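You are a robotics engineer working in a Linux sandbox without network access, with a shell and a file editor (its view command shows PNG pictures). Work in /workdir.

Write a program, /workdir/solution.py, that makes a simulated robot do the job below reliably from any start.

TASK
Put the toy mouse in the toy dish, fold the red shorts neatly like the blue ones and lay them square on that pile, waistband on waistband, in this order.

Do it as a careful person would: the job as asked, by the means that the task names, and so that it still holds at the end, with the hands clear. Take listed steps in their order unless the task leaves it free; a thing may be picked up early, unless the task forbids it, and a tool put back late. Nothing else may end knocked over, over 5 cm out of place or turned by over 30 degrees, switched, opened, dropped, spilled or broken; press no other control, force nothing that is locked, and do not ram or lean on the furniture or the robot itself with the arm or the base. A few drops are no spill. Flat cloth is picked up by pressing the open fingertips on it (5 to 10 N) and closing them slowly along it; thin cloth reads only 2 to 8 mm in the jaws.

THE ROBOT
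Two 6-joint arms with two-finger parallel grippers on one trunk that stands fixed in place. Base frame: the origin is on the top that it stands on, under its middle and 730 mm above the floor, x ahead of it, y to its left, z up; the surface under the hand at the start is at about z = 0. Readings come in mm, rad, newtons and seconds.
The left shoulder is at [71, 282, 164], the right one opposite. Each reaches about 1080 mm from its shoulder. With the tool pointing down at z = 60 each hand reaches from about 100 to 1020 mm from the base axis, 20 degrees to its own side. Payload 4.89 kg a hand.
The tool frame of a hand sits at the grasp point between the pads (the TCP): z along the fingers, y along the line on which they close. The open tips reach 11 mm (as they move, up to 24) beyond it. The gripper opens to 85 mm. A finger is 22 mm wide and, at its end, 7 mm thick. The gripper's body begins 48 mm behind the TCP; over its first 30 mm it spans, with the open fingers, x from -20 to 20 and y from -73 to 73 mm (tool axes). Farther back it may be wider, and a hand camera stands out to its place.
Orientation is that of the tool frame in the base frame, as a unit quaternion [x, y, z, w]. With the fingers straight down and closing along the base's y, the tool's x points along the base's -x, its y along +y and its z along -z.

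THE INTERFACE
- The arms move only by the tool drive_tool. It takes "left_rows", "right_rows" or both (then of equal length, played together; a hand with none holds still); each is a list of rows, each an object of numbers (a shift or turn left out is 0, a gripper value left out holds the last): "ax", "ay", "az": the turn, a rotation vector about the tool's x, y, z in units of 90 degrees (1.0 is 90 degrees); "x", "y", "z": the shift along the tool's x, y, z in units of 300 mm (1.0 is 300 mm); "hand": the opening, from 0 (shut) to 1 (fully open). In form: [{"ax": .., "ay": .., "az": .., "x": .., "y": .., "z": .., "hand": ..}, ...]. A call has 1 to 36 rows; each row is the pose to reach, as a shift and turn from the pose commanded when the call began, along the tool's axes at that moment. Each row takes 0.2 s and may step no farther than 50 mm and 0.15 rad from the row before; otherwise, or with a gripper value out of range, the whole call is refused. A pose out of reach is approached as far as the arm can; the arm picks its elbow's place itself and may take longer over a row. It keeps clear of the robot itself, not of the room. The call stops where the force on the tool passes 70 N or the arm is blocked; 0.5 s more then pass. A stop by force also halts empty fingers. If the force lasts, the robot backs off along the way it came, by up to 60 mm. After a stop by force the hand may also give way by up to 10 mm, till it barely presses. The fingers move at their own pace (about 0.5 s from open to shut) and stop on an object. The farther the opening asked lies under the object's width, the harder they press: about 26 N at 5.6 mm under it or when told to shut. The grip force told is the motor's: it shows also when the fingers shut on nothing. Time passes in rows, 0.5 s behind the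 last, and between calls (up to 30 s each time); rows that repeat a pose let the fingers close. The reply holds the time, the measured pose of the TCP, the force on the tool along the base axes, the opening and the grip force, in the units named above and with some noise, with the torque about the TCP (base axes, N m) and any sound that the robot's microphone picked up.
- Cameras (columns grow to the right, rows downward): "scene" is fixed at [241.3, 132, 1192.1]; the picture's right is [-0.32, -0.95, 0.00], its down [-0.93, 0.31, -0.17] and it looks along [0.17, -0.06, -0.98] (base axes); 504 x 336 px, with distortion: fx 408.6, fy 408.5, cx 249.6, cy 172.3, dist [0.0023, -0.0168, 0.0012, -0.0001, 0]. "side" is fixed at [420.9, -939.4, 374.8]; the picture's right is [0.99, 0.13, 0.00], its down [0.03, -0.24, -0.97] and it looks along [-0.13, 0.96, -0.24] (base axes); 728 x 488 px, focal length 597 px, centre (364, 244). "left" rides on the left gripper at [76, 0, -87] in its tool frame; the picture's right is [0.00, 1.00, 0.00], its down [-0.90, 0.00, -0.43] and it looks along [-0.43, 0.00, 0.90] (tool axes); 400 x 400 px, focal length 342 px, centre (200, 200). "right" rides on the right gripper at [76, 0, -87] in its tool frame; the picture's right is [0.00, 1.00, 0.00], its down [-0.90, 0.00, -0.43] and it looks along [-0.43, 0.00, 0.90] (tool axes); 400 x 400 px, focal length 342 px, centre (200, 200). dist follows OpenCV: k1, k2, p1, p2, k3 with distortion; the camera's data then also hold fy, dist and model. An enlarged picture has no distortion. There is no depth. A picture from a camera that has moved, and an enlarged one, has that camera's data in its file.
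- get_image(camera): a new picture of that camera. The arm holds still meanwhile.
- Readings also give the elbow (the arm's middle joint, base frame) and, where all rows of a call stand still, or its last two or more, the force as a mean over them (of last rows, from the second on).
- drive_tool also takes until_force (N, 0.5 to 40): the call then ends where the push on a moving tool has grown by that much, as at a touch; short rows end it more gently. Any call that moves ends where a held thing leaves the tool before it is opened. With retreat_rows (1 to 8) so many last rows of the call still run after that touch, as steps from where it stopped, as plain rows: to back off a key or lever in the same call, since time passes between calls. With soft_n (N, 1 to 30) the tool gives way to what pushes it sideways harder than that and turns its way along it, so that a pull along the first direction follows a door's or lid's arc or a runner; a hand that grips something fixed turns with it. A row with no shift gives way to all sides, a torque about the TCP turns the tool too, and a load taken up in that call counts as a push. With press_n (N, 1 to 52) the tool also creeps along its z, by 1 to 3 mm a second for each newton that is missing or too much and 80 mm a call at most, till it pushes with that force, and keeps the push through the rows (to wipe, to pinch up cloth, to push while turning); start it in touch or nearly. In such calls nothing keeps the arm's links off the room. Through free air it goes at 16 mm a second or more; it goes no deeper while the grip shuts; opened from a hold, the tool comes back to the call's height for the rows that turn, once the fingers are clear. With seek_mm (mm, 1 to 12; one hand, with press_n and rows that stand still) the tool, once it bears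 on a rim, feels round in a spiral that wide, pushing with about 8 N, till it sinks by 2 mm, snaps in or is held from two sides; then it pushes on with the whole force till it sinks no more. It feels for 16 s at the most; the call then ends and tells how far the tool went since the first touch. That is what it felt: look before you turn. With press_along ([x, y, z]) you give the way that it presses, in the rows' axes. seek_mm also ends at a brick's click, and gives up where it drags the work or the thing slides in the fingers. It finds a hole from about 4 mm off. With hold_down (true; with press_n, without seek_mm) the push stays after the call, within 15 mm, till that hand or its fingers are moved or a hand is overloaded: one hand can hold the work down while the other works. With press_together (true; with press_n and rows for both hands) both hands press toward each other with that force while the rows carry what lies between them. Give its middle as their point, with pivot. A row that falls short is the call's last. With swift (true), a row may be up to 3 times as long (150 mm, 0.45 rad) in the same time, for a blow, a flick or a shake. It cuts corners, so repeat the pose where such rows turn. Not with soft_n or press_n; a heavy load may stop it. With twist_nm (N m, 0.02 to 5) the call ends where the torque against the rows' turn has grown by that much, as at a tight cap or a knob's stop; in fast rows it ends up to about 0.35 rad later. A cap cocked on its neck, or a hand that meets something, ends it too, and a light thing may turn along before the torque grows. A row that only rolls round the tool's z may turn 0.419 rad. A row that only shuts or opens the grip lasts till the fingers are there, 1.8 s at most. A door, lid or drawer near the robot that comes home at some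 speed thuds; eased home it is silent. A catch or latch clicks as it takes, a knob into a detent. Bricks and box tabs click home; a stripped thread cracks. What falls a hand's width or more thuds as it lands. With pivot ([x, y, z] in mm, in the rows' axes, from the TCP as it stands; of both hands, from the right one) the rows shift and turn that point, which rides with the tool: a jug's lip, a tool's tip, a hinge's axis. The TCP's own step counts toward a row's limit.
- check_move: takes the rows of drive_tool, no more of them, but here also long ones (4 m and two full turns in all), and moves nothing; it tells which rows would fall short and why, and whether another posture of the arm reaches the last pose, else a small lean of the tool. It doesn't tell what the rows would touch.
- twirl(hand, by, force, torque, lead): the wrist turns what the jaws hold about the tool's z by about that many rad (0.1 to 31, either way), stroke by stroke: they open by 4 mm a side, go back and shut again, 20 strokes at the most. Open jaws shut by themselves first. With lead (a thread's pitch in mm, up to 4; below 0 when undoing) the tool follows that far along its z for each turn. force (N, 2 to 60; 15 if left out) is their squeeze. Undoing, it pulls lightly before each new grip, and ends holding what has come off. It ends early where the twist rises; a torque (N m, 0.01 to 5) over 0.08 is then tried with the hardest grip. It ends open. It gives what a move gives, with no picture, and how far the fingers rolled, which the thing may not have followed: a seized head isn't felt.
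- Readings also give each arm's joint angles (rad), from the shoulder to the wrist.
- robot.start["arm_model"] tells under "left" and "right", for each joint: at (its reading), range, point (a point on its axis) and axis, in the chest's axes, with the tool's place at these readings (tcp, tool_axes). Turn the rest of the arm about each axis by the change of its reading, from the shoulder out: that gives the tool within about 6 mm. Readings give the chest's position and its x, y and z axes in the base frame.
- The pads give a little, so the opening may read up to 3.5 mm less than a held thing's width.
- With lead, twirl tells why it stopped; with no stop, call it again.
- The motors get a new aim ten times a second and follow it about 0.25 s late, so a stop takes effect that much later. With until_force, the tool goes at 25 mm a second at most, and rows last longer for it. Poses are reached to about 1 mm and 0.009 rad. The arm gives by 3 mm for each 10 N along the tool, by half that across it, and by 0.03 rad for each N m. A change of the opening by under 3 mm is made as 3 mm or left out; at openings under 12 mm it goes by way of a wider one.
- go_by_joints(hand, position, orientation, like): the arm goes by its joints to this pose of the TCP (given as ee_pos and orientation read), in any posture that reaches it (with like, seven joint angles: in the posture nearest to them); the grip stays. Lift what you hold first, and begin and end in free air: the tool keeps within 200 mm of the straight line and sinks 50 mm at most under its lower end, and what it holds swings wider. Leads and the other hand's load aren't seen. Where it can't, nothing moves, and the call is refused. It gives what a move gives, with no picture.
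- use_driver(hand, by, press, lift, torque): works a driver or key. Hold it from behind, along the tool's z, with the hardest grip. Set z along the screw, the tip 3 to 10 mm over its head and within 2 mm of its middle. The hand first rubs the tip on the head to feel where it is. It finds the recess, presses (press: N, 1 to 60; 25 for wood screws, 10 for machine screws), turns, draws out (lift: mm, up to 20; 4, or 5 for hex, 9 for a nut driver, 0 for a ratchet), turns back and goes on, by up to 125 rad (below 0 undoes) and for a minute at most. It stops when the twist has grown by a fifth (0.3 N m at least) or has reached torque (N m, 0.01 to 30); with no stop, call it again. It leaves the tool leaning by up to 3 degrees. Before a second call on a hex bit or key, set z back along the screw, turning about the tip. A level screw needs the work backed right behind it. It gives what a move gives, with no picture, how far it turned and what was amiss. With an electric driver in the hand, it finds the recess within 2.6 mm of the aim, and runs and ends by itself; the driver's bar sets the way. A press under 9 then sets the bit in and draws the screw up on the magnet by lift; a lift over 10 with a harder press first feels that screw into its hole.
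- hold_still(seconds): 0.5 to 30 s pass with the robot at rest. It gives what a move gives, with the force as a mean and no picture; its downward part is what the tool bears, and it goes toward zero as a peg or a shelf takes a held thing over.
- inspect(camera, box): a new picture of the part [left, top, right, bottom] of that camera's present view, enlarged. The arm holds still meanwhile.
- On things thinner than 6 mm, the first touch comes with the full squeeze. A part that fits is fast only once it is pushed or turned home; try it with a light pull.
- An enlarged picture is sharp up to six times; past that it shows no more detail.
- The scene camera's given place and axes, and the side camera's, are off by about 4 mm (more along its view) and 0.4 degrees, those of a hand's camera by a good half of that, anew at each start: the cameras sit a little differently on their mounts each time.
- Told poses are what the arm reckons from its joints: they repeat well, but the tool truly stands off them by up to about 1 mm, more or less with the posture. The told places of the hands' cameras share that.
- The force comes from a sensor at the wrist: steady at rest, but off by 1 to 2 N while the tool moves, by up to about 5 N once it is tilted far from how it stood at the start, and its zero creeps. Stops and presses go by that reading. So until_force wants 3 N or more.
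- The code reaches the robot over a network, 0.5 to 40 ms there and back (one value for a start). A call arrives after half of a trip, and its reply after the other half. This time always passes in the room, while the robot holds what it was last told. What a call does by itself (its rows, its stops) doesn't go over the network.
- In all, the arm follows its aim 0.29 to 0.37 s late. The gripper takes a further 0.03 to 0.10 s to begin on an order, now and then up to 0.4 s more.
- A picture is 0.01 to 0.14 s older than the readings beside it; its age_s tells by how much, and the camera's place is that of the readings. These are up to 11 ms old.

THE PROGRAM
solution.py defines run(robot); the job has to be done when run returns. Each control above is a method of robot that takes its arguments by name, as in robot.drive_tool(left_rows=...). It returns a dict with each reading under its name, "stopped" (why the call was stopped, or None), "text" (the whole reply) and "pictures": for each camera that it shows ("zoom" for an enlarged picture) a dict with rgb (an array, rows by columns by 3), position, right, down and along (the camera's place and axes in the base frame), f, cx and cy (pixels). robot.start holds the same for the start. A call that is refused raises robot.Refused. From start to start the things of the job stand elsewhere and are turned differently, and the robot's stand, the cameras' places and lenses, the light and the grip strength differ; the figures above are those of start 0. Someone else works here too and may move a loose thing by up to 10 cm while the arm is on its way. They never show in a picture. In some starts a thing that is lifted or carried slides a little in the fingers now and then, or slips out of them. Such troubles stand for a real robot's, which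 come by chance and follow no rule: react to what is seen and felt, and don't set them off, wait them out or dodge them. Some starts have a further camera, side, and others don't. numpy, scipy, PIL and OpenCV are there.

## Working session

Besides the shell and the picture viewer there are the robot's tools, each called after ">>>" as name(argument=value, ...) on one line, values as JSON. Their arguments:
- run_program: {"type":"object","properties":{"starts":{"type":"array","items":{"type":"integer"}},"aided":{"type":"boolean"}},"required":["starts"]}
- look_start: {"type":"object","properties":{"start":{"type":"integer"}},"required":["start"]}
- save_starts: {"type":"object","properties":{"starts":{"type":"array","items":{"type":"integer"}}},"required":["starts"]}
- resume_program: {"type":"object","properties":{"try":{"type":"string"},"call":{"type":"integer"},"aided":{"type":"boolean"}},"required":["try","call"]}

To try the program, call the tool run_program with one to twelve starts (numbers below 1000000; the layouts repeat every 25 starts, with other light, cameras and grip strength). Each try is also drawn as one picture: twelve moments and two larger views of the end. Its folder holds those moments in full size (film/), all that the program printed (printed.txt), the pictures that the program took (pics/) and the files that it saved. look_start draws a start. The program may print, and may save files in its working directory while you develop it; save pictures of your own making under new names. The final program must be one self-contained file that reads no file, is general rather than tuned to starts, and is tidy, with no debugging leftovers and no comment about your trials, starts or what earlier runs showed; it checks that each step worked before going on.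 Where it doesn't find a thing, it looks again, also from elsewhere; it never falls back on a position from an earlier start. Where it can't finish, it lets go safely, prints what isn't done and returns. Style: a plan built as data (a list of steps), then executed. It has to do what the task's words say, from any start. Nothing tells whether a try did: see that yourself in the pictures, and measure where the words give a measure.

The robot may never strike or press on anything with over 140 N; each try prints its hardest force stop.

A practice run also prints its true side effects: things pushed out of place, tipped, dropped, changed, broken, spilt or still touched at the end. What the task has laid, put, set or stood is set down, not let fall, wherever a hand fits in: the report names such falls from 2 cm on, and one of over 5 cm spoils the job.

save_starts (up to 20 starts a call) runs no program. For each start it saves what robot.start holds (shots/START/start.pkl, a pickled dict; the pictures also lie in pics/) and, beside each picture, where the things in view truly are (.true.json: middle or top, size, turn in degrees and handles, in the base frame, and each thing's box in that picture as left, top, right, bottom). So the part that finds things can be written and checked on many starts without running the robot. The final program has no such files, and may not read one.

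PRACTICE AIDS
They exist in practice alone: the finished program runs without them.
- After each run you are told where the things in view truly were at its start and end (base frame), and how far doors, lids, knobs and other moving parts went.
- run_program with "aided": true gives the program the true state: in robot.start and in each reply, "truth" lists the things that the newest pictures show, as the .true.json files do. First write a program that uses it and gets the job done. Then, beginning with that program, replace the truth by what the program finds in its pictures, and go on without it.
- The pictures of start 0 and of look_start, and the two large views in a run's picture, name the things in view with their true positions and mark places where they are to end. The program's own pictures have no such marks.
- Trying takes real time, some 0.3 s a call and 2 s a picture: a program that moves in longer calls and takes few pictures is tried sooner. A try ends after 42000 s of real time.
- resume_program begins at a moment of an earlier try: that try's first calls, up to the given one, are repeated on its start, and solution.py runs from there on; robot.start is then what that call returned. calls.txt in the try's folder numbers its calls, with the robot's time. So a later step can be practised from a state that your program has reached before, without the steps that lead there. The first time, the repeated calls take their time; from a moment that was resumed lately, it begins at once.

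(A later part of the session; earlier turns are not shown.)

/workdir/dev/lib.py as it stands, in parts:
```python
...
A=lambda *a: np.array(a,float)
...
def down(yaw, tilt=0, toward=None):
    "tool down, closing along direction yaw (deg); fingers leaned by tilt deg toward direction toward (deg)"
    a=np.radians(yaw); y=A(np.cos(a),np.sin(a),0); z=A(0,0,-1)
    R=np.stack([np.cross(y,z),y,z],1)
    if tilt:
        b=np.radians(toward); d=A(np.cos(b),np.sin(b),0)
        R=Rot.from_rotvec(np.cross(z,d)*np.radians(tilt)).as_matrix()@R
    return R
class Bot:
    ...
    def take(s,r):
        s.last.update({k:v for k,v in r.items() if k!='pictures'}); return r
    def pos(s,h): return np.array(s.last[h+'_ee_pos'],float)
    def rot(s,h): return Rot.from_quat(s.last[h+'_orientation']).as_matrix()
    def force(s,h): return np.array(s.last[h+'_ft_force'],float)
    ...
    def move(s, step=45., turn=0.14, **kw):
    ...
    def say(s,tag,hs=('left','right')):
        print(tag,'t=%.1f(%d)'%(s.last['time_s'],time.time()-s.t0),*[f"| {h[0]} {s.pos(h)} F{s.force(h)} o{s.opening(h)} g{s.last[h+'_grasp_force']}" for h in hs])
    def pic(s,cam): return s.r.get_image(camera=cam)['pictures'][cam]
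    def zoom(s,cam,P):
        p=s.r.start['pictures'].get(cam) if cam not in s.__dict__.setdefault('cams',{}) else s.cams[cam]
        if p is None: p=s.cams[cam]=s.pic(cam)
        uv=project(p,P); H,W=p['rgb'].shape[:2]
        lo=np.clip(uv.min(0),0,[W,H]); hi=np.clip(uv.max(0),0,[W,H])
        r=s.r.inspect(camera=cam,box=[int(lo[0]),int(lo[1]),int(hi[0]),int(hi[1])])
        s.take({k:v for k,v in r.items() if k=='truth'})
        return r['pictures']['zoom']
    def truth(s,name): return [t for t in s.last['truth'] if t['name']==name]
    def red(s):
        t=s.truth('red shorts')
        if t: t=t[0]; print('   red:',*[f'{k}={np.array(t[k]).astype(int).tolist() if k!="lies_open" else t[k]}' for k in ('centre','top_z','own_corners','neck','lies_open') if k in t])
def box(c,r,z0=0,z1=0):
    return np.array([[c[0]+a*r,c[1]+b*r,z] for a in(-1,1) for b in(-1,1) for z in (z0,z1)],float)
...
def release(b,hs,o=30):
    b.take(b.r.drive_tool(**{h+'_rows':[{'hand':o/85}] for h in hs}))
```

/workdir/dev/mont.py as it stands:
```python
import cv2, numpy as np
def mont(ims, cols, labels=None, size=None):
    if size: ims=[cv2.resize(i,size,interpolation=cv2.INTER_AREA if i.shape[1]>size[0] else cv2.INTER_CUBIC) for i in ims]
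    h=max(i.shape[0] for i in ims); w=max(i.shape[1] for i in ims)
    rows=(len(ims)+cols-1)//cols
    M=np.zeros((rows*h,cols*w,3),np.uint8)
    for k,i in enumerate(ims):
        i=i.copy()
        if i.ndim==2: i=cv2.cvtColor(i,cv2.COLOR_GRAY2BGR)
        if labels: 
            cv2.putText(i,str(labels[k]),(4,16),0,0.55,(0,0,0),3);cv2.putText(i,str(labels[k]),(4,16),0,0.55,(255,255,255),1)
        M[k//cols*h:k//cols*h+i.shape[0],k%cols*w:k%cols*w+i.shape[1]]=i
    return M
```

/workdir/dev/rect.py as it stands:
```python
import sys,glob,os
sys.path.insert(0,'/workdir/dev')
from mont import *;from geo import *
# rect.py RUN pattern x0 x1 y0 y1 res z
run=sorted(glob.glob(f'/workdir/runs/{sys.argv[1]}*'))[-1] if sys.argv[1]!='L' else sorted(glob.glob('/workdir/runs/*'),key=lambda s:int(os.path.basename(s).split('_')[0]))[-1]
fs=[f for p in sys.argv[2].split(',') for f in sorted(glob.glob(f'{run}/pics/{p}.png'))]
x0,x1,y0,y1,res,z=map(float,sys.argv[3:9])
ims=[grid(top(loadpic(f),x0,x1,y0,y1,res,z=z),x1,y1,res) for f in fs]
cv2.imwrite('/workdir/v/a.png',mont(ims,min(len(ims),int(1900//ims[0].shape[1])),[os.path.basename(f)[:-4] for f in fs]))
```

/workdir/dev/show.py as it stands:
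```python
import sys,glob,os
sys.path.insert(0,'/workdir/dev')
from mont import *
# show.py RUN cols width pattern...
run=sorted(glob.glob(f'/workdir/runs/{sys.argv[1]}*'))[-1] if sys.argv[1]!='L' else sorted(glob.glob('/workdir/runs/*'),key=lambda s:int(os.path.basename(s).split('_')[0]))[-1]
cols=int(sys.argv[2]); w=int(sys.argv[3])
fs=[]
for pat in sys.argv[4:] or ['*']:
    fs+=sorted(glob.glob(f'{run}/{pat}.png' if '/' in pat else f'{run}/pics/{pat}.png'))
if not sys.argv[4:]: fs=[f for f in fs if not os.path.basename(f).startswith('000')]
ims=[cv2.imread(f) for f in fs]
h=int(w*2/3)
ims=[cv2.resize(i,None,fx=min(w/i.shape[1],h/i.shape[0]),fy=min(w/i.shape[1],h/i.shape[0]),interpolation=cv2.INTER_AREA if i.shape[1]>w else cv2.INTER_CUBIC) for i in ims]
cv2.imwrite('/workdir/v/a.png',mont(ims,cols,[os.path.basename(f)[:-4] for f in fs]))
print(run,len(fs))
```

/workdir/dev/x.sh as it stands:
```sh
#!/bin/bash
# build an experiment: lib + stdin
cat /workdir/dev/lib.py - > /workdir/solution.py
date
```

```bash
cd /workdir; python3 dev/show.py L 3 600 '0[1-9]*right' '0[1-9]*left' '0[1-9]*side' '*zoom'
```

```text
/workdir/runs/010_start4 5
```

View /workdir/v/a.png

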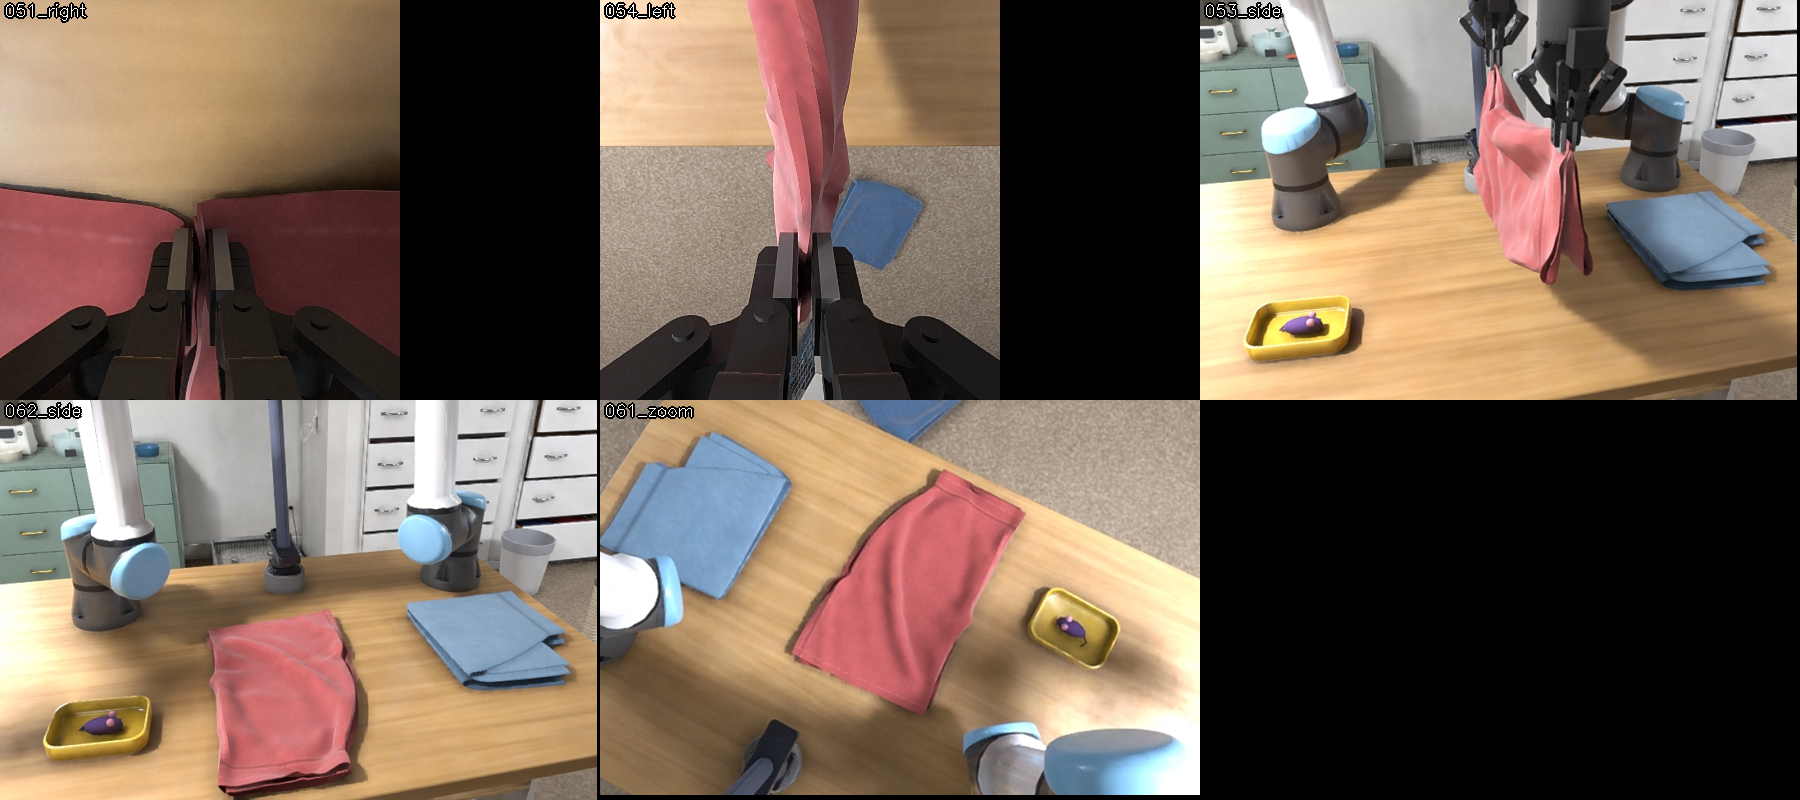

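```bash
cd /workdir; python3 dev/rect.py L '*zoom' 130 690 -280 150 0.7 12; tail -4 runs/010_start4/calls.txt
```

```text
41 96.8 s drive_tool
42 96.8 s get_image
43 96.8 s inspect
44 96.8 s get_image
```

View /workdir/v/a.png

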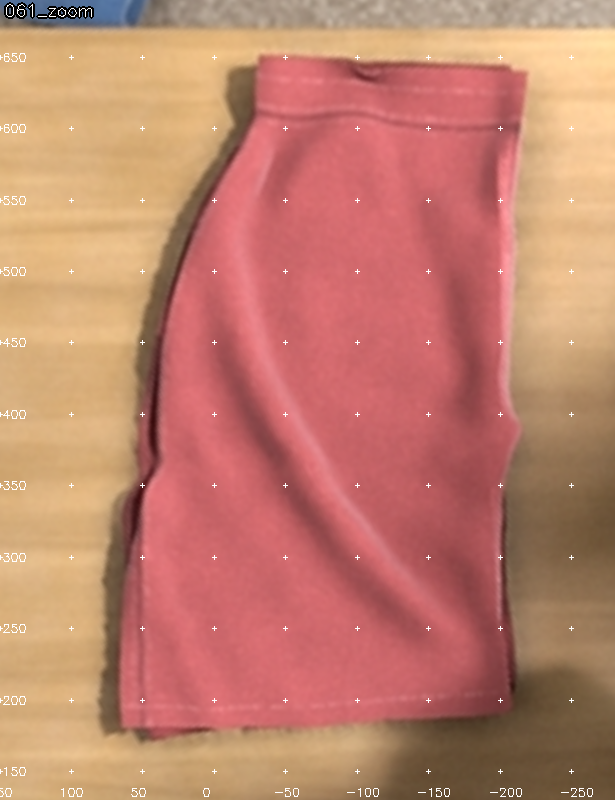

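```bash
cd /workdir; cat >> dev/lib.py <<'E'
def tip(o):
    return np.interp(o,[0,20,40,60,75,85],[24,23.6,22,18.7,14.7,11])
def pinch2(b,spec,f=7,z=0,rate=7):
    "spec: hand -> (xy, R, opening)"
    b.move(**{h:[(A(p[0],p[1],z+80),R,o),(A(p[0],p[1],z+tip(o)+4),R,o)] for h,(p,R,o) in spec.items()})
    r=b.take(b.r.drive_tool(**{h+'_rows':[{'hand':o/85}]*2 for h,(p,R,o) in spec.items()},press_n=f)); b.say('pressed',spec)
    n=int(np.ceil((max(o for p,R,o in spec.values())-14)/rate))
    rows={}
    for h,(p,R,o) in spec.items():
        os_=[o+(14-o)*i/n for i in range(1,n+1)]+[0,0,0]
        rows[h+'_rows']=[{'hand':float(q/85),'z':float(-(tip(q)-tip(o))/300),'x':0.4/300*(-1)**i} for i,q in enumerate(os_)]
    r=b.take(b.r.drive_tool(**rows,press_n=f)); b.say('closed',spec)
E
dev/x.sh <<'E'
def run(robot):
    b=Bot(robot)
    b.move(left=[(A(600,-30,250),down(90),40)],right=[(A(230,-120,250),down(90),85)])
    pinch2(b,dict(left=(A(620,-70),down(90),40),right=(A(217,-58),down(90),85)))
    def both(y,z,w=205): return (A(418+w,y,z),down(90)),(A(418-w,y,z),down(90))
    def go(*pts,**kw):
        l,r=zip(*[both(*p) for p in pts]); b.move(left=list(l),right=list(r),**kw)
    go((-60,150),(-20,370)); b.say('up')
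    for w in (210,214,218,222):
        go((-20,370,w)); b.say('w%d'%w)
        if b.force('right')[0]-b.force('left')[0]>9: break
    b.red(); b.pic('side')
    w-=2
    go((130,350,w),(100,290,w),(-140,70,w),(-200,34,w)); b.say('laid'); b.red()
    release(b,['left','right'])
    b.move(left=[(b.pos('left')+A(0,-20,80),None),(A(500,600,350),None)],right=[(b.pos('right')+A(0,-20,80),None),(A(450,-750,350),None)]); b.say('away')
    b.zoom('scene',box([420,-70],240)); b.red(); print(b.truth('red shorts'))
E
```

```text
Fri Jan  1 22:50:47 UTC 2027
```

>>> resume_program(try="008_start4", call=30, aided=true)

```text
start 4: the program ran to its end; ended at 93 s after 15 calls; force stops 0; side effects: none; picture: runs/011_start4/film.png
truly, at the start (base frame, mm): toy mouse middle [399.0, 373.0, 45.0], turned 126.0 degrees; toy dish top [469.0, -388.0, 4.0], turned 86.0 degrees; red shorts middle [326.0, -19.0, 34.0], its own corners (two of the hem, then the upper outer ends) [[372.0, -13.0, 1.0], [321.0, 106.0, 1.0], [223.0, 70.0, 5.0], [247.0, -77.0, 2.0]], the middle of its top edge [281.0, 46.0, 1.0], 18% lying open; folded blue shorts middle [358.0, 372.0, 24.0], turned 2.0 degrees; folded blue shorts middle [372.0, 354.0, 8.0], turned 0.0 degrees; toy dish middle [469.0, -388.0, 15.0], turned 86.0 degrees
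truly, at the end (base frame, mm): toy mouse middle [469.0, -387.0, 17.0], turned 86.0 degrees; toy dish top [469.0, -388.0, 4.0], turned 86.0 degrees; red shorts middle [392.0, 116.0, 20.0], its own corners (two of the hem, then the upper outer ends) [[163.0, 76.0, 2.0], [168.0, 139.0, 1.0], [600.0, 158.0, 1.0], [601.0, 77.0, 1.0]], the middle of its top edge [610.0, 185.0, 50.0], 29% lying open
pressed t=74.7(16) | l [620.5 -69.5  25.6] F[-0.5  0.5  4.6] o40.5 g0.1 | r [216.7 -57.7  13.3] F[-1.1 -1.2  6.4] o85.3 g0.2
closed t=82.9(84) | l [620.5 -70.5  27.5] F[-0.2 -1.6  6.3] o6.4 g5.2 | r [217.7 -57.5  27. ] F[ 0.8 -0.1  6.3] o5.6 g4.4
up t=85.2(99) | l [624.9 -21.2 366.3] F[-0.6 -0.6 -2.1] o6.0 g4.1 | r [212.5 -20.3 367.8] F[ 0.  -0.2 -1. ] o4.8 g3.3
w210 t=86.1(105) | l [628.4 -20.1 370.6] F[-1.4 -0.7 -1.9] o6.0 g4.5 | r [208.2 -20.5 369.9] F[ 1.3  0.5 -1.7] o4.8 g2.8
w214 t=86.9(109) | l [631.8 -20.5 369.4] F[-2.5 -0.2 -1.4] o6.0 g4.8 | r [204.8 -19.9 369.5] F[ 2.4  0.2 -1.3] o4.8 g3.5
w218 t=88.3(117) | l [635.7 -20.  370.5] F[-3.3 -0.1 -1.2] o4.3 g21.7 | r [199.5 -19.4 370.3] F[ 3.1  0.2 -0.8] o4.8 g2.3
w222 t=89.3(123) | l [640.  -19.6 370. ] F[-4.5 -0.8 -1. ] o4.3 g21.9 | r [196.1 -20.3 370.1] F[ 4.   0.  -1.5] o4.8 g2.2
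   red: centre=[422, -20, 234] top_z=363 own_corners=[[186, -37, 98], [186, -6, 103], [645, 11, 177], [642, -41, 175]] neck=[659, -21, 362] lies_open=0.13
laid t=90.7(132) | l [638.2 130.8 349.8] F[-2.3 -0.2 -1.2] o4.3 g21.6 | r [197.  108.8 351.4] F[ 1.9 -0.1 -0.8] o4.3 g2.4
   red: centre=[422, 121, 214] top_z=343 own_corners=[[188, 85, 79], [184, 116, 84], [643, 168, 157], [642, 115, 155]] neck=[658, 129, 342] lies_open=0.14
STOP stopped in row 3 (left hand): the arm was blocked (arm near the other arm); the commanded pose is now the measured one
away t=92.7(143) | l [639.3 123.2 377.7] F[-0.6 -0.2  0.7] o30.4 g0.1 | r [196.6 101.6 379.7] F[-0.2  0.   0.9] o29.5 g0.1
   red: centre=[392, 116, 20] top_z=57 own_corners=[[163, 76, 2], [168, 139, 1], [600, 158, 1], [601, 77, 1]] neck=[610, 185, 50] lies_open=0.29
[{'name': 'red shorts', 'centre': [392.0, 116.0, 20.0], 'corners': [[609.0, 187.0, 40.0], [157.0, 155.0, 12.0], [159.0, 46.0, 2.0], [597.0, 58.0, 11.0]], 'top_z': 57.0, 'own_corners': [[163.0, 76.0, 2.0], [168.0, 139.0, 1.0], [600.0, 158.0, 1.0], [601.0, 77.0, 1.0]], 'lies_open': 0.29, 'neck': [610.0, 185.0, 50.0]}]
```

```bash
cd /workdir; python3 dev/rect.py L '*zoom' 130 690 -280 150 0.7 12; python3 -c "
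import sys,glob;sys.path.insert(0,'dev')
from mont import *
cv2.imwrite('v/a.png',mont([cv2.imread('v/a.png'),cv2.imread(sorted(glob.glob('runs/011*/pics/*side.png'))[-1])],2))"; tail -3 runs/011_start4/calls.txt
```

```text
43 92.7 s drive_tool
44 92.7 s get_image
45 92.7 s inspect
```

View /workdir/v/a.png

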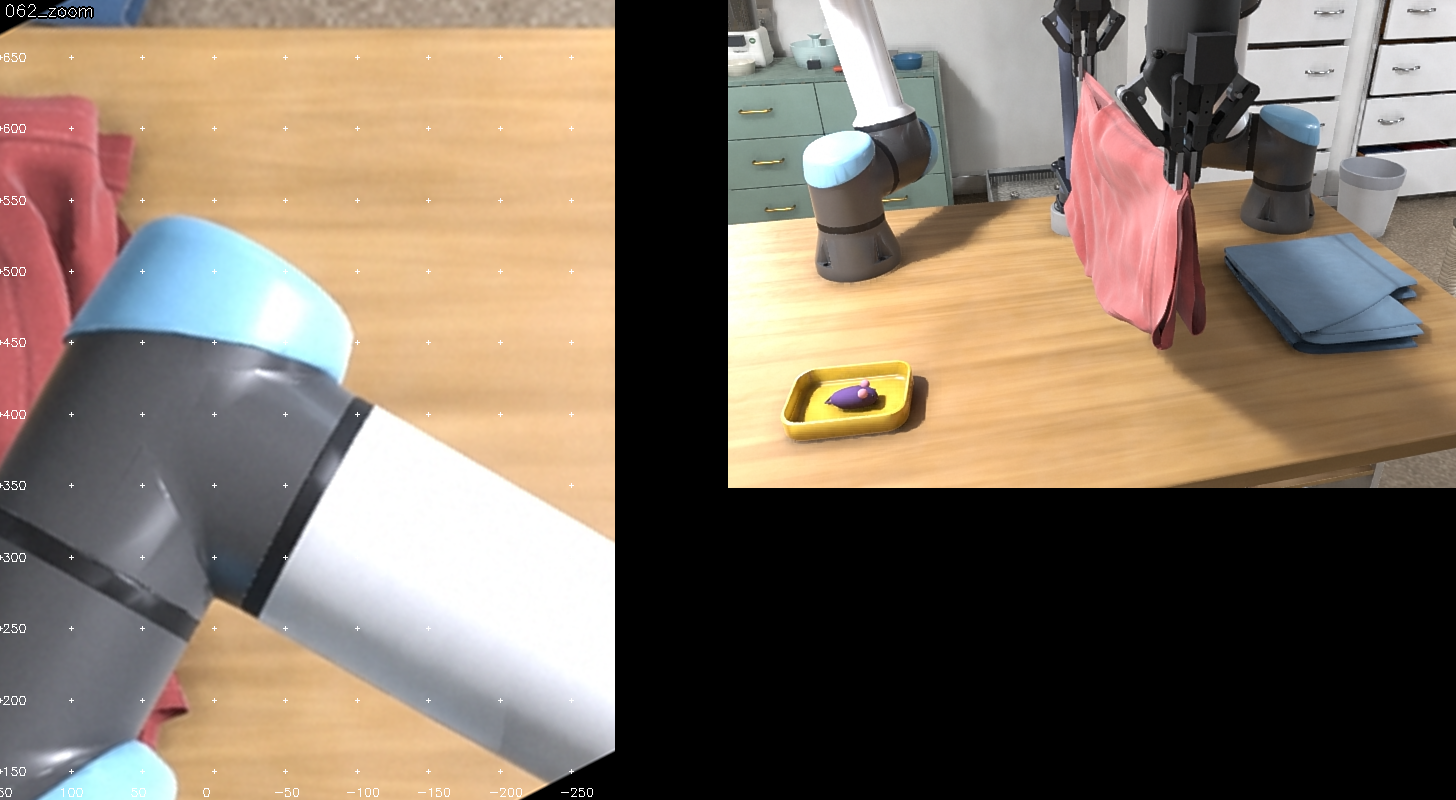

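```bash
cd /workdir; dev/x.sh <<'E'
import pickle
def run(robot):
    b=Bot(robot)
    def row(h,p,R):
        p0,R0=b.pos(h),b.rot(h); d=R0.T@(p-p0)/300; w=Rot.from_matrix(R0.T@R).as_rotvec()/(np.pi/2)
        return {k:float(v) for k,v in dict(x=d[0],y=d[1],z=d[2],ax=w[0],ay=w[1],az=w[2]).items()}
    def chk(l,r):
        try: o=robot.check_move(left_rows=[row('left',*q) for q in l],right_rows=[row('right',*q) for q in r])
        except robot.Refused as e: return 'REFUSED '+str(e)
        return o
    o=chk([(A(638,y,350),down(90)) for y in (0,50,100,130,160)],[(A(197,y,350),down(90)) for y in (0,50,100,130,160)])
    print(o)
    print(chk([(A(400,y,100),down(90)) for y in (200,150,100,80,60,40,20)],[(A(400,-y,100),down(90)) for y in (200,150,100,80,60,40,20)]))
    print(chk([(A(x,420,100),down(90)) for x in (400,350,300,250,200,150,100)],[(A(400,-400,100),down(90))]*7))
    print(chk([(A(x,0,100),down(90)) for x in (400,300,200,150,100,50,0)],[(A(400,-500,100),down(90))]*7))
    print(chk([(A(400,200,100),down(90))],[(A(400,-500,100),down(90))]))
    b.say('end')
E
```

```text
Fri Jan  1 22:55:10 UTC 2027
```

>>> run_program(starts=[4])

```text
start 4: the program ran to its end; ended at 0 s after 5 calls; force stops 0; side effects: none; picture: runs/012_start4/film.png
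truly, at the start (base frame, mm): toy mouse middle [399.0, 373.0, 45.0], turned 126.0 degrees; toy dish top [469.0, -388.0, 4.0], turned 86.0 degrees; red shorts middle [326.0, -19.0, 34.0], its own corners (two of the hem, then the upper outer ends) [[372.0, -13.0, 1.0], [321.0, 106.0, 1.0], [223.0, 70.0, 5.0], [247.0, -77.0, 2.0]], the middle of its top edge [281.0, 46.0, 1.0], 18% lying open; folded blue shorts middle [358.0, 372.0, 24.0], turned 2.0 degrees; folded blue shorts middle [372.0, 354.0, 8.0], turned 0.0 degrees; toy dish middle [469.0, -388.0, 15.0], turned 86.0 degrees
truly, at the end (base frame, mm): toy mouse middle [399.0, 373.0, 45.0], turned 126.0 degrees; toy dish top [469.0, -388.0, 4.0], turned 86.0 degrees; red shorts middle [326.0, -19.0, 34.0], its own corners (two of the hem, then the upper outer ends) [[372.0, -13.0, 1.0], [321.0, 106.0, 1.0], [223.0, 70.0, 5.0], [247.0, -77.0, 2.0]], the middle of its top edge [281.0, 46.0, 1.0], 18% lying open; folded blue shorts middle [358.0, 372.0, 24.0], turned 2.0 degrees; folded blue shorts middle [372.0, 354.0, 8.0], turned 0.0 degrees; toy dish middle [469.0, -388.0, 15.0], turned 86.0 degrees
{'stopped': None, 'text': 'right hand would fall short: row 4, 5 (row 4: the arm would meet the other arm; short by 16.0 mm and 0.0 rad; another posture of the arm reaches the last pose)', 'right hand would fall short': 'row 4, 5 (row 4: the arm would meet the other arm; short by 16.0 mm and 0.0 rad; another posture of the arm reaches the last pose)', 'pictures': {}}
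{'stopped': None, 'text': 'left hand would fall short: row 7 (row 7: the arm would meet the other arm; short by 13.0 mm and 0.0 rad; another posture of the arm reaches the last pose)\nright hand would fall short: row 7 (row 7: the arm would meet the other arm; short by 11.0 mm and 0.0 rad; another posture of the arm reaches the last pose)', 'left hand would fall short': 'row 7 (row 7: the arm would meet the other arm; short by 13.0 mm and 0.0 rad; another posture of the arm reaches the last pose)', 'right hand would fall short': 'row 7 (row 7: the arm would meet the other arm; short by 11.0 mm and 0.0 rad; another posture of the arm reaches the last pose)', 'pictures': {}}
{'stopped': None, 'text': "left hand would fall short: row 4, 5, 6, 7 (row 4: the arm would meet the robot's body; short by 10.0 mm and 0.0 rad; no clear posture reaches the last pose from here)", 'left hand would fall short': "row 4, 5, 6, 7 (row 4: the arm would meet the robot's body; short by 10.0 mm and 0.0 rad; no clear posture reaches the last pose from here)", 'pictures': {}}
{'stopped': None, 'text': "left hand would fall short: row 6, 7 (row 6: the arm would meet the robot's body; short by 41.0 mm and 0.0 rad; no clear posture reaches the last pose from here)", 'left hand would fall short': "row 6, 7 (row 6: the arm would meet the robot's body; short by 41.0 mm and 0.0 rad; no clear posture reaches the last pose from here)", 'pictures': {}}
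{'stopped': None, 'text': 'every row is in reach', 'every row is in reach': '', 'pictures': {}}
end t=0.0(0) | l [523.7 201.8 283.7] F[0. 0. 0.] o85.3 g0.2 | r [ 617.8 -231.   333.8] F[0. 0. 0.] o85.3 g0.1
```

```bash
cd /workdir; cat runs/012*/printed.txt | cut -c1-1200 | head -30
```

```text
{'stopped': None, 'text': 'right hand would fall short: row 4, 5 (row 4: the arm would meet the other arm; short by 16.0 mm and 0.0 rad; another posture of the arm reaches the last pose)', 'right hand would fall short': 'row 4, 5 (row 4: the arm would meet the other arm; short by 16.0 mm and 0.0 rad; another posture of the arm reaches the last pose)', 'pictures': {}}
{'stopped': None, 'text': 'left hand would fall short: row 7 (row 7: the arm would meet the other arm; short by 13.0 mm and 0.0 rad; another posture of the arm reaches the last pose)\nright hand would fall short: row 7 (row 7: the arm would meet the other arm; short by 11.0 mm and 0.0 rad; another posture of the arm reaches the last pose)', 'left hand would fall short': 'row 7 (row 7: the arm would meet the other arm; short by 13.0 mm and 0.0 rad; another posture of the arm reaches the last pose)', 'right hand would fall short': 'row 7 (row 7: the arm would meet the other arm; short by 11.0 mm and 0.0 rad; another posture of the arm reaches the last pose)', 'pictures': {}}
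{'stopped': None, 'text': "left hand would fall short: row 4, 5, 6, 7 (row 4: the arm would meet the robot's body; short by 10.0 mm and 0.0 rad; no clear posture reaches the last pose from here)", 'left hand would fall short': "row 4, 5, 6, 7 (row 4: the arm would meet the robot's body; short by 10.0 mm and 0.0 rad; no clear posture reaches the last pose from here)", 'pictures': {}}
{'stopped': None, 'text': "left hand would fall short: row 6, 7 (row 6: the arm would meet the robot's body; short by 41.0 mm and 0.0 rad; no clear posture reaches the last pose from here)", 'left hand would fall short': "row 6, 7 (row 6: the arm would meet the robot's body; short by 41.0 mm and 0.0 rad; no clear posture reaches the last pose from here)", 'pictures': {}}
{'stopped': None, 'text': 'every row is in reach', 'every row is in reach': '', 'pictures': {}}
end t=0.0(0) | l [523.7 201.8 283.7] F[0. 0. 0.] o85.3 g0.2 | r [ 617.8 -231.   333.8] F[0. 0. 0.] o85.3 g0.1
```

```bash
cd /workdir; dev/x.sh <<'E'
import pickle
def run(robot):
    b=Bot(robot); rng=np.random.default_rng(0)
    def row(h,p,R):
        p0,R0=b.pos(h),b.rot(h); d=R0.T@(p-p0)/300; w=Rot.from_matrix(R0.T@R).as_rotvec()/(np.pi/2)
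        return {k:float(v) for k,v in dict(x=d[0],y=d[1],z=d[2],ax=w[0],ay=w[1],az=w[2]).items()}
    def chk(l,r):
        try: o=robot.check_move(left_rows=[row('left',*q) for q in l],right_rows=[row('right',*q) for q in r])
        except robot.Refused as e: return 'REFUSED '+str(e)
        return o['text']
    out=[]
    safe=dict(left=A(500,650,300),right=A(500,-650,300))
    for i in range(500):
        h,g=('left','right') if i%2 else ('right','left'); sg=1 if h=='left' else -1
        z=rng.choice([30,100,300,500])
        p=A(rng.uniform(150,700),sg*rng.uniform(-250,350),z); Rp=down(rng.uniform(-20,200))
        if i<400:
            a=rng.uniform(0,2*np.pi); q=p+A(np.cos(a),np.sin(a),0)*rng.uniform(100,450); q[0]=max(q[0],150); q[2]=z if i%4<3 else rng.choice([30,100,300,500])
        else:
            q=A(rng.uniform(0,300),-sg*rng.uniform(-200,600),rng.choice([30,100,300,500])); p=safe[h]
        Rq=down(rng.uniform(-20,200))
        s=safe[g].copy(); s[2]=q[2]
        rows={h:[(safe[h],Rp),(p,Rp),(p,Rp)],g:[(s,Rq),(s,Rq),(q,Rq)]}
        out.append((h,p,Rp,s,q,Rq,chk(rows['left'],rows['right'])))
    pickle.dump(out,open('cal.pkl','wb')); b.say('end')
E
cat > dev/kin.py <<'E'
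import numpy as np
BASE={'left':np.array([60.,420,0]),'right':np.array([60.,-420,0])}
UP=np.array([0,0,1.])
def posture(h,p,R):
    sg=1 if h=='left' else -1
    z=R[:,2]; P5=p-242*z; d=P5-BASE[h]; r=np.hypot(d[0],d[1])
    if r<140: return None
    phi=np.arctan2(d[1],d[0])+sg*np.arcsin(134/r)
    f=np.array([np.cos(phi),np.sin(phi),0]); s=sg*np.array([f[1],-f[0],0])
    n=sg*np.cross(s,z); n/=np.linalg.norm(n)
    W2=P5-100*n; W1=W2-127*s
    S=BASE[h]+164*UP
    u,v=(W1-S)@f,(W1-S)[2]; D=np.hypot(u,v)
    if D>816 or D<120: return None
    q2=np.arctan2(u,v)-np.arccos((425**2+D*D-392**2)/(2*425*D))
    E=S+425*(np.sin(q2)*f+np.cos(q2)*UP)
    B=BASE[h]
    caps=[(B,S+20*UP,62),(S,S+150*s,60),(S+138*s,E+138*s,50),(E+150*s,E-5*s,58),(E+7*s,W1,42),(W1-15*s,W2,42),(W2-15*n,P5,42),(P5-15*z,P5+120*z,42),(P5+120*z,p-60*z,40),(p-60*z,p+15*z,12),
          (p-87*z,p-87*z+76*R[:,0],18),(p-50*z-55*R[:,1],p-50*z+55*R[:,1],18)]
    return dict(caps=caps,phi=phi,D=D,q2=q2)
def segd(a,b,c,d):
    "a,b: (n,1,3); c,d: (1,m,3)"
    u=b-a; v=d-c; w=a-c
    A_=(u*u).sum(-1); B_=(u*v).sum(-1); C=(v*v).sum(-1); D=(u*w).sum(-1); E=(v*w).sum(-1)
    s=np.clip((B_*E-C*D)/(A_*C-B_*B_+1e-6),0,1); t=np.clip((B_*s+E)/C,0,1); s=np.clip((B_*t-D)/A_,0,1)
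    return np.linalg.norm(w+s[...,None]*u-t[...,None]*v,axis=-1)
def gaps(c1,c2):
    a,b,r=[np.array(x) for x in zip(*c1)]; c,d,q=[np.array(x) for x in zip(*c2)]
    return segd(a[:,None],b[:,None],c[None],d[None])-r[:,None]-q[None]
E
```

```text
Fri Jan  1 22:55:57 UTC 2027
```

>>> run_program(starts=[4])

```text
start 4: the program ran to its end; ended at 7 s after 500 calls; force stops 0; side effects: none; picture: runs/013_start4/film.png
truly, at the start (base frame, mm): toy mouse middle [399.0, 373.0, 45.0], turned 126.0 degrees; toy dish top [469.0, -388.0, 4.0], turned 86.0 degrees; red shorts middle [326.0, -19.0, 34.0], its own corners (two of the hem, then the upper outer ends) [[372.0, -13.0, 1.0], [321.0, 106.0, 1.0], [223.0, 70.0, 5.0], [247.0, -77.0, 2.0]], the middle of its top edge [281.0, 46.0, 1.0], 18% lying open; folded blue shorts middle [358.0, 372.0, 24.0], turned 2.0 degrees; folded blue shorts middle [372.0, 354.0, 8.0], turned 0.0 degrees; toy dish middle [469.0, -388.0, 15.0], turned 86.0 degrees
truly, at the end (base frame, mm): toy mouse middle [399.0, 373.0, 45.0], turned 126.0 degrees; toy dish top [469.0, -388.0, 4.0], turned 86.0 degrees; red shorts middle [326.0, -19.0, 34.0], its own corners (two of the hem, then the upper outer ends) [[372.0, -13.0, 1.0], [321.0, 106.0, 1.0], [223.0, 70.0, 5.0], [247.0, -77.0, 2.0]], the middle of its top edge [281.0, 46.0, 1.0], 18% lying open; folded blue shorts middle [358.0, 372.0, 24.0], turned 2.0 degrees; folded blue shorts middle [372.0, 354.0, 8.0], turned 0.0 degrees; toy dish middle [469.0, -388.0, 15.0], turned 86.0 degrees
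end t=0.0(87) | l [523.7 201.8 283.7] F[0. 0. 0.] o85.3 g0.2 | r [ 617.8 -231.   333.8] F[0. 0. 0.] o85.3 g0.1
```

```bash
cd /workdir; cat > dev/cal.py <<'E'
import sys,pickle,re,glob,collections;sys.path.insert(0,'dev')
from kin import *
out=pickle.load(open(glob.glob('runs/013*/cal.pkl')[0],'rb'))
ok=[];bd=collections.defaultdict(list);body=[];why=collections.Counter()
for h,p,Rp,s,q,Rq,t in out:
    g='left' if h=='right' else 'right'
    if 'every' in t:
        a,b=posture(h,p,Rp),posture(g,q,Rq)
        if a and b:
            G=gaps(a['caps'],b['caps']); ok.append((round(G.min()),np.unravel_index(G.argmin(),G.shape)))
        else: print('model no reach',p,q)
        continue
    m=re.fullmatch(g+r' hand would fall short: row 3 \(row 3: (.*?); short by ([\d.]+) mm and ([\d.]+) rad.*',t)
    if not m: why['other']+=1; continue
    why[m[1]]+=1
    qq=q+(s-q)/np.linalg.norm(s-q)*float(m[2])
    a,b=posture(h,p,Rp),posture(g,qq,Rq)
    if not(a and b): continue
    if 'other arm' in m[1]:
        G=gaps(a['caps'],b['caps']); bd[tuple(sorted(map(int,np.unravel_index(G.argmin(),G.shape))))].append(round(G.min()))
    elif 'body' in m[1] or 'itself' in m[1]:
        pole=[(np.array([0,0,0.]),np.array([0,0,900.]),0)]
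        G=gaps(b['caps'],pole); G2=gaps(b['caps'][5:],b['caps'][:3])
        body.append((round(G.min()),int(G.argmin()),round(G2.min()),tuple(map(int,np.unravel_index(G2.argmin(),G2.shape))),int(qq[2])))
    else: print(m[1],qq.round(),round(b['D']))
print(why)
for k in sorted(bd): print(k,sorted(bd[k]))
print('ok',[(a,int(b[0]),int(b[1])) for a,b in sorted(ok)[:25]])
print(sorted(body))
E
python3 dev/cal.py
```

```text
model no reach [507.25087273  28.88076231 500.        ] [752.6772888  404.46870327 500.        ]
model no reach [616.09692067   5.34965954 500.        ] [405.68300721 -41.5467381   30.        ]
joint 6 at its end (1 is at the shoulder) [ 65. -71. 300.] 438
Counter({'the arm would meet the other arm': 145, 'joint 3 at its end (1 is at the shoulder)': 57, "the arm would meet the robot's body": 42, 'other': 40, "the arm can't take that pose from this posture": 12, 'joint 6 at its end (1 is at the shoulder)': 1})
(1, 7) [15, 33]
(1, 10) [15, 31, 33]
(1, 11) [20]
(2, 7) [3]
(2, 10) [19, 47]
(2, 11) [24]
(3, 7) [9, 11, 16, 43]
(3, 8) [51]
(3, 10) [0, 32, 34]
(3, 11) [13, 40, 47]
(4, 9) [0]
(5, 6) [20, 24, 29, 30]
(5, 11) [33]
(6, 6) [-4, -4, -4, -4, -4, -4, -4, -4, -4, -4, -4, -4, -4, -4, -4, -4, -3, -3, -3, -3, -3, -3, -3, -3, -3, -3, -3, -3, -2, -2, -2, -1, -1, 0, 3, 4, 4, 5, 5, 6, 6, 7, 7]
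(6, 7) [-5, -4, -4, -3, -2, -2, -2, 1]
(6, 10) [-4]
(6, 11) [4, 26]
(7, 10) [-29, 4]
(7, 11) [-19, -4, -1, 3]
(8, 10) [-52, -47, -47, -42, -40, -39, -38, -37, -36, -34, -33, -31, -31, -27, -20, -19, -15, -13, -10, -9, -5]
(8, 11) [-30, -29, -29, -29, -26, -26, -24, -19, -18, -15, -13, -10, -9, -9, -8, -8, -7]
(10, 10) [-36, -4]
(11, 11) [-36, -36, -35, -33, -32, -30, -24, -21, -19, -17, -12, -11, -11, -9, -5, -4]
ok [(-23, 8, 10), (-21, 10, 8), (-6, 11, 11), (-4, 11, 11), (-3, 6, 6), (2, 8, 10), (2, 11, 10), (4, 8, 10), (11, 11, 10), (13, 8, 11), (13, 11, 11), (14, 11, 8), (15, 11, 11), (17, 8, 11), (18, 4, 11), (19, 6, 5), (21, 6, 6), (22, 8, 11), (26, 6, 6), (27, 6, 6), (28, 6, 7), (29, 8, 10), (30, 8, 11), (30, 11, 11), (33, 6, 6)]
[(-8, 3, 94, (4, 1), 300), (-4, 3, 97, (4, 1), 300), (0, 10, 158, (1, 2), 100), (1, 10, 215, (1, 2), 100), (7, 3, 103, (4, 1), 300), (8, 3, 20, (5, 1), 100), (12, 11, 205, (1, 2), 100), (13, 3, 104, (4, 1), 300), (15, 3, 31, (6, 1), 100), (20, 3, 45, (3, 1), 100), (26, 3, 19, (5, 1), 100), (27, 3, 111, (4, 1), 300), (30, 3, 24, (5, 1), 100), (31, 3, 33, (6, 1), 100), (34, 3, 25, (5, 1), 100), (47, 3, 115, (4, 1), 300), (48, 3, 24, (5, 1), 100), (59, 3, 24, (5, 1), 100), (60, 3, 31, (6, 1), 100), (64, 3, 33, (6, 1), 100), (130, 3, 31, (6, 1), 100), (147, 3, 35, (1, 2), 30), (148, 3, 35, (1, 2), 30), (149, 3, 35, (1, 2), 30), (149, 3, 36, (1, 2), 30), (149, 3, 36, (1, 2), 30), (150, 3, 36, (1, 2), 30), (154, 3, 36, (1, 2), 30), (155, 3, 36, (1, 2), 30), (156, 3, 35, (1, 2), 30), (157, 3, 36, (1, 2), 30), (161, 3, 35, (1, 2), 30), (161, 3, 36, (1, 2), 30), (163, 3, 36, (1, 2), 30), (163, 3, 36, (1, 2), 30), (163, 3, 36, (1, 2), 30), (168, 3, 35, (1, 2), 30), (173, 3, 35, (1, 2), 30), (180, 2, 33, (6, 1), 100), (180, 3, 35, (1, 2), 30), (182, 3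, 36, (1, 2), 30), (210, 3, 35, (1, 2), 30)]
```

```bash
cd /workdir; tail -16 runs/011_start4/calls.txt | tr '\n' ';'; dev/x.sh <<'E'
def run(robot):
    b=Bot(robot); b.say('start')
    def both(y,z,w=205): return (A(418+w,y,z),down(90)),(A(418-w,y,z),down(90))
    def go(*pts,**kw):
        l,r=zip(*[both(*p) for p in pts]); b.move(left=list(l),right=list(r),**kw)
    w=217
    go((80,340,w),(50,280,w),(-170,80,w),(-230,36,w)); b.say('laid'); b.red()
    release(b,['left','right'])
    b.move(left=[(b.pos('left')+A(0,-20,80),None),(A(500,600,350),None)],right=[(b.pos('right')+A(0,-20,80),None),(A(450,-750,350),None)]); b.say('away')
    b.zoom('scene',box([420,-90],240)); b.red(); print(b.truth('red shorts'))
    b.pic('side')
E
```

```text
30 66.8 s drive_tool;31 70.8 s drive_tool;32 73.7 s drive_tool;33 74.7 s drive_tool;34 82.9 s drive_tool;35 85.2 s drive_tool;36 86.1 s drive_tool;37 86.9 s drive_tool;38 88.3 s drive_tool;39 89.3 s drive_tool;40 89.3 s get_image;41 90.7 s drive_tool;42 91.7 s drive_tool;43 92.7 s drive_tool;44 92.7 s get_image;45 92.7 s inspect;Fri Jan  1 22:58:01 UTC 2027
```

>>> resume_program(try="011_start4", call=38, aided=true)

```text
start 4: the program ran to its end; ended at 98 s after 6 calls; force stops 0; side effects: none; picture: runs/014_start4/film.png
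truly, at the start (base frame, mm): toy mouse middle [399.0, 373.0, 45.0], turned 126.0 degrees; toy dish top [469.0, -388.0, 4.0], turned 86.0 degrees; red shorts middle [326.0, -19.0, 34.0], its own corners (two of the hem, then the upper outer ends) [[372.0, -13.0, 1.0], [321.0, 106.0, 1.0], [223.0, 70.0, 5.0], [247.0, -77.0, 2.0]], the middle of its top edge [281.0, 46.0, 1.0], 18% lying open; folded blue shorts middle [358.0, 372.0, 24.0], turned 2.0 degrees; folded blue shorts middle [372.0, 354.0, 8.0], turned 0.0 degrees; toy dish middle [469.0, -388.0, 15.0], turned 86.0 degrees
truly, at the end (base frame, mm): toy mouse middle [469.0, -387.0, 17.0], turned 86.0 degrees; toy dish top [469.0, -388.0, 4.0], turned 86.0 degrees; red shorts middle [419.0, -126.0, 7.0], its own corners (two of the hem, then the upper outer ends) [[177.0, 5.0, 2.0], [180.0, 11.0, 9.0], [642.0, -64.0, 31.0], [644.0, -75.0, 1.0]], the middle of its top edge [654.0, -248.0, 26.0], 47% lying open; folded blue shorts middle [358.0, 372.0, 24.0], turned 2.0 degrees; toy fish middle [503.0, -1015.0, 13.0], turned 175.0 degrees; folded blue shorts middle [372.0, 354.0, 8.0], turned 0.0 degrees
start t=88.3(0) | l [636.  -19.9 370.4] F[-3.3 -0.1 -1.2] o4.3 g21.6 | r [199.7 -19.  370.4] F[ 3.1  0.2 -0.8] o4.8 g2.9
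laid t=91.9(21) | l [ 634.3 -231.5   37.4] F[-1.   0.1  0.7] o4.3 g21.5 | r [ 200.6 -226.5   40.6] F[1.  1.4 0.9] o5.6 g4.0
   red: centre=[419, -126, 7] top_z=35 own_corners=[[177, 5, 2], [180, 11, 9], [642, -65, 32], [644, -75, 1]] neck=[654, -233, 30] lies_open=0.47
away t=98.0(34) | l [500.8 600.3 348.6] F[-0.2 -0.2  0. ] o30.4 g0.1 | r [ 448.9 -751.6  348.3] F[0.  0.4 0.5] o30.4 g0.2
   red: centre=[419, -126, 7] top_z=34 own_corners=[[177, 5, 2], [180, 11, 9], [642, -64, 31], [644, -75, 1]] neck=[654, -248, 26] lies_open=0.47
[{'name': 'red shorts', 'centre': [419.0, -126.0, 7.0], 'corners': [[645.0, -60.0, 8.0], [182.0, 23.0, 3.0], [190.0, -241.0, 26.0], [654.0, -248.0, 26.0]], 'top_z': 34.0, 'own_corners': [[177.0, 5.0, 2.0], [180.0, 11.0, 9.0], [642.0, -64.0, 31.0], [644.0, -75.0, 1.0]], 'lies_open': 0.47, 'neck': [654.0, -248.0, 26.0]}]
```

```bash
cd /workdir; cat > dev/rs.sh <<'E'
#!/bin/bash
# rectified zoom(s) + side pictures of the last run
cd /workdir; python3 dev/rect.py L "${PAT:-*zoom}" "$@"; python3 -c "
import sys,glob;sys.path.insert(0,'dev')
from mont import *
r=sorted(glob.glob('runs/*'))[-1]
a=cv2.imread('v/a.png'); s=[cv2.imread(f) for f in sorted(glob.glob(r+'/pics/*side.png'))[1:]]
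if s:
    s=mont(s,1 if len(s)<3 else 2); k=min(1,a.shape[0]/s.shape[0]); s=cv2.resize(s,None,fx=k,fy=k,interpolation=cv2.INTER_AREA)
    o=np.zeros((a.shape[0],a.shape[1]+s.shape[1],3),np.uint8); o[:,:a.shape[1]]=a; o[:s.shape[0],a.shape[1]:]=s; cv2.imwrite('v/a.png',o)"
tail -4 $(ls -d runs/* | tail -1)/calls.txt | tr '\n' ';'
E
chmod +x dev/rs.sh; dev/rs.sh 130 690 -300 130 0.8 12
```

```text
41 98.0 s drive_tool;42 98.0 s get_image;43 98.0 s inspect;44 98.0 s get_image;
```

View /workdir/v/a.png

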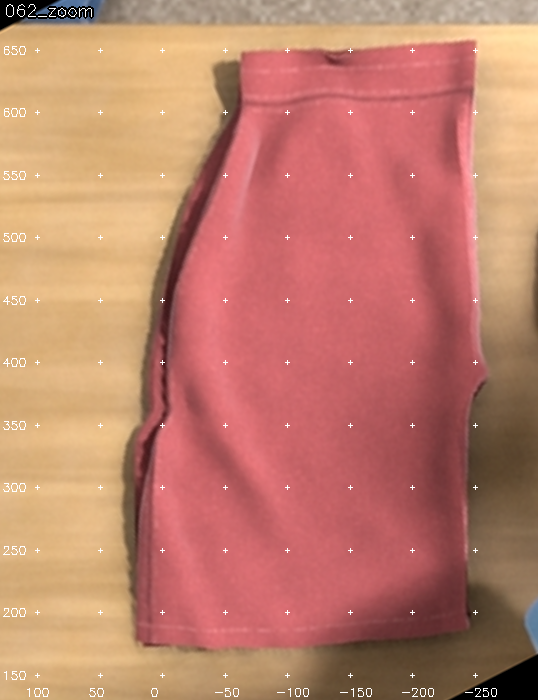

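```bash
cd /workdir; cat >> dev/lib.py <<'E'
def pinch2(b,spec,f=7,z=0,rate=7):
    "spec: hand -> (xy, R, opening)"
    b.move(**{h:[(A(p[0],p[1],z+80),R,o),(A(p[0],p[1],z+tip(o)+4),R,o)] for h,(p,R,o) in spec.items()})
    r=b.take(b.r.drive_tool(**{h+'_rows':[{'hand':o/85}]*2 for h,(p,R,o) in spec.items()},press_n=f)); b.say('pressed',spec)
    n=int(np.ceil((max(o for p,R,o in spec.values())-16)/rate))
    rows={}
    for h,(p,R,o) in spec.items():
        os_=[o+(16-o)*i/n for i in range(1,n+1)]
        rows[h+'_rows']=[{'hand':float(q/85),'z':float(-(tip(q)-tip(o))/300),'x':0.4/300*(-1)**i} for i,q in enumerate(os_)]
    r=b.take(b.r.drive_tool(**rows,press_n=f)); b.say('closing',spec)
    r=b.take(b.r.drive_tool(**{h+'_rows':[{'hand':0,'z':-0.001},{'hand':0,'z':-0.002},{'hand':0,'z':-0.003}] for h in spec})); b.say('closed',spec)
E
dev/x.sh <<'E'
def run(robot):
    b=Bot(robot); b.say('start')
    a=A(-0.999,-0.043,0); w=A(653,-157,0)
    R=down(2.5)
    b.move(right=[(A(600,-250,250),R,40)])
    pinch2(b,dict(right=(w+a*12,R,44)),z=8)
    b.move(right=[(w+a*s+A(0,0,z),R) for s,z in ((40,90),(150,190),(270,230),(400,180),(490,90),(512,45))],step=35); b.say('folded'); b.red()
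    b.pic('side')
    release(b,['right'])
    b.move(right=[(b.pos('right')+A(-10,0,80),None),(A(450,-750,350),None)]); b.say('away')
    b.zoom('scene',box([280,-110],190)); b.red(); print(b.truth('red shorts'))
    b.pic('side')
E
```

```text
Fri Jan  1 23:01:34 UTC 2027
```

>>> resume_program(try="014_start4", call=41, aided=true)

```text
start 4: the program ran to its end; ended at 122 s after 12 calls; force stops 0; side effects: none; picture: runs/015_start4/film.png
truly, at the start (base frame, mm): toy mouse middle [399.0, 373.0, 45.0], turned 126.0 degrees; toy dish top [469.0, -388.0, 4.0], turned 86.0 degrees; red shorts middle [326.0, -19.0, 34.0], its own corners (two of the hem, then the upper outer ends) [[372.0, -13.0, 1.0], [321.0, 106.0, 1.0], [223.0, 70.0, 5.0], [247.0, -77.0, 2.0]], the middle of its top edge [281.0, 46.0, 1.0], 18% lying open; folded blue shorts middle [358.0, 372.0, 24.0], turned 2.0 degrees; folded blue shorts middle [372.0, 354.0, 8.0], turned 0.0 degrees; toy dish middle [469.0, -388.0, 15.0], turned 86.0 degrees
truly, at the end (base frame, mm): toy mouse middle [469.0, -387.0, 17.0], turned 86.0 degrees; toy dish top [469.0, -388.0, 4.0], turned 86.0 degrees; red shorts middle [290.0, -122.0, 15.0], its own corners (two of the hem, then the upper outer ends) [[182.0, 6.0, 2.0], [186.0, 10.0, 9.0], [117.0, -90.0, 9.0], [322.0, -62.0, 25.0]], the middle of its top edge [172.0, -138.0, 22.0], 29% lying open; toy dish middle [469.0, -388.0, 15.0], turned 86.0 degrees; folded blue shorts middle [358.0, 372.0, 24.0], turned 2.0 degrees; folded blue shorts middle [372.0, 354.0, 8.0], turned 0.0 degrees
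start t=98.0(0) | l [501.2 600.5 348.6] F[-0.2 -0.2  0. ] o30.4 g0.1 | r [ 448.8 -751.3  348.5] F[0.  0.4 0.5] o30.4 g0.0
pressed t=105.7(14) | r [ 640.  -156.2   28.8] F[ 0.2 -0.3  1.9] o44.4 g0.2
closing t=108.1(33) | r [ 640.3 -156.3   30. ] F[-2.   1.6  7.4] o13.6 g3.1
closed t=114.1(84) | r [ 641.4 -157.    30.8] F[0.2 1.2 6.2] o7.1 g7.2
folded t=118.9(129) | l [502.  600.7 348.6] F[ 0.  -0.9  0. ] o30.4 g0.0 | r [ 140.5 -181.6   43.7] F[0.8 0.3 0.6] o3.2 g21.9
   red: centre=[289, -122, 15] top_z=77 own_corners=[[182, 6, 2], [185, 10, 9], [118, -89, 25], [320, -62, 25]] neck=[171, -145, 26] lies_open=0.29
away t=121.6(165) | l [502.2 600.6 348.6] F[ 0.2 -0.5 -0.7] o30.4 g0.2 | r [ 183.6 -275.7  161.2] F[-0.3  0.4  0.3] o30.0 g0.0
   red: centre=[290, -122, 15] top_z=75 own_corners=[[182, 6, 2], [186, 10, 9], [117, -90, 9], [322, -62, 25]] neck=[172, -138, 22] lies_open=0.29
[{'name': 'red shorts', 'centre': [290.0, -122.0, 15.0], 'corners': [[187.0, 23.0, 4.0], [120.0, -191.0, 18.0], [383.0, -270.0, 22.0], [443.0, -3.0, 15.0]], 'top_z': 75.0, 'own_corners': [[182.0, 6.0, 2.0], [186.0, 10.0, 9.0], [117.0, -90.0, 9.0], [322.0, -62.0, 25.0]], 'lies_open': 0.29, 'neck': [172.0, -138.0, 22.0]}]
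```

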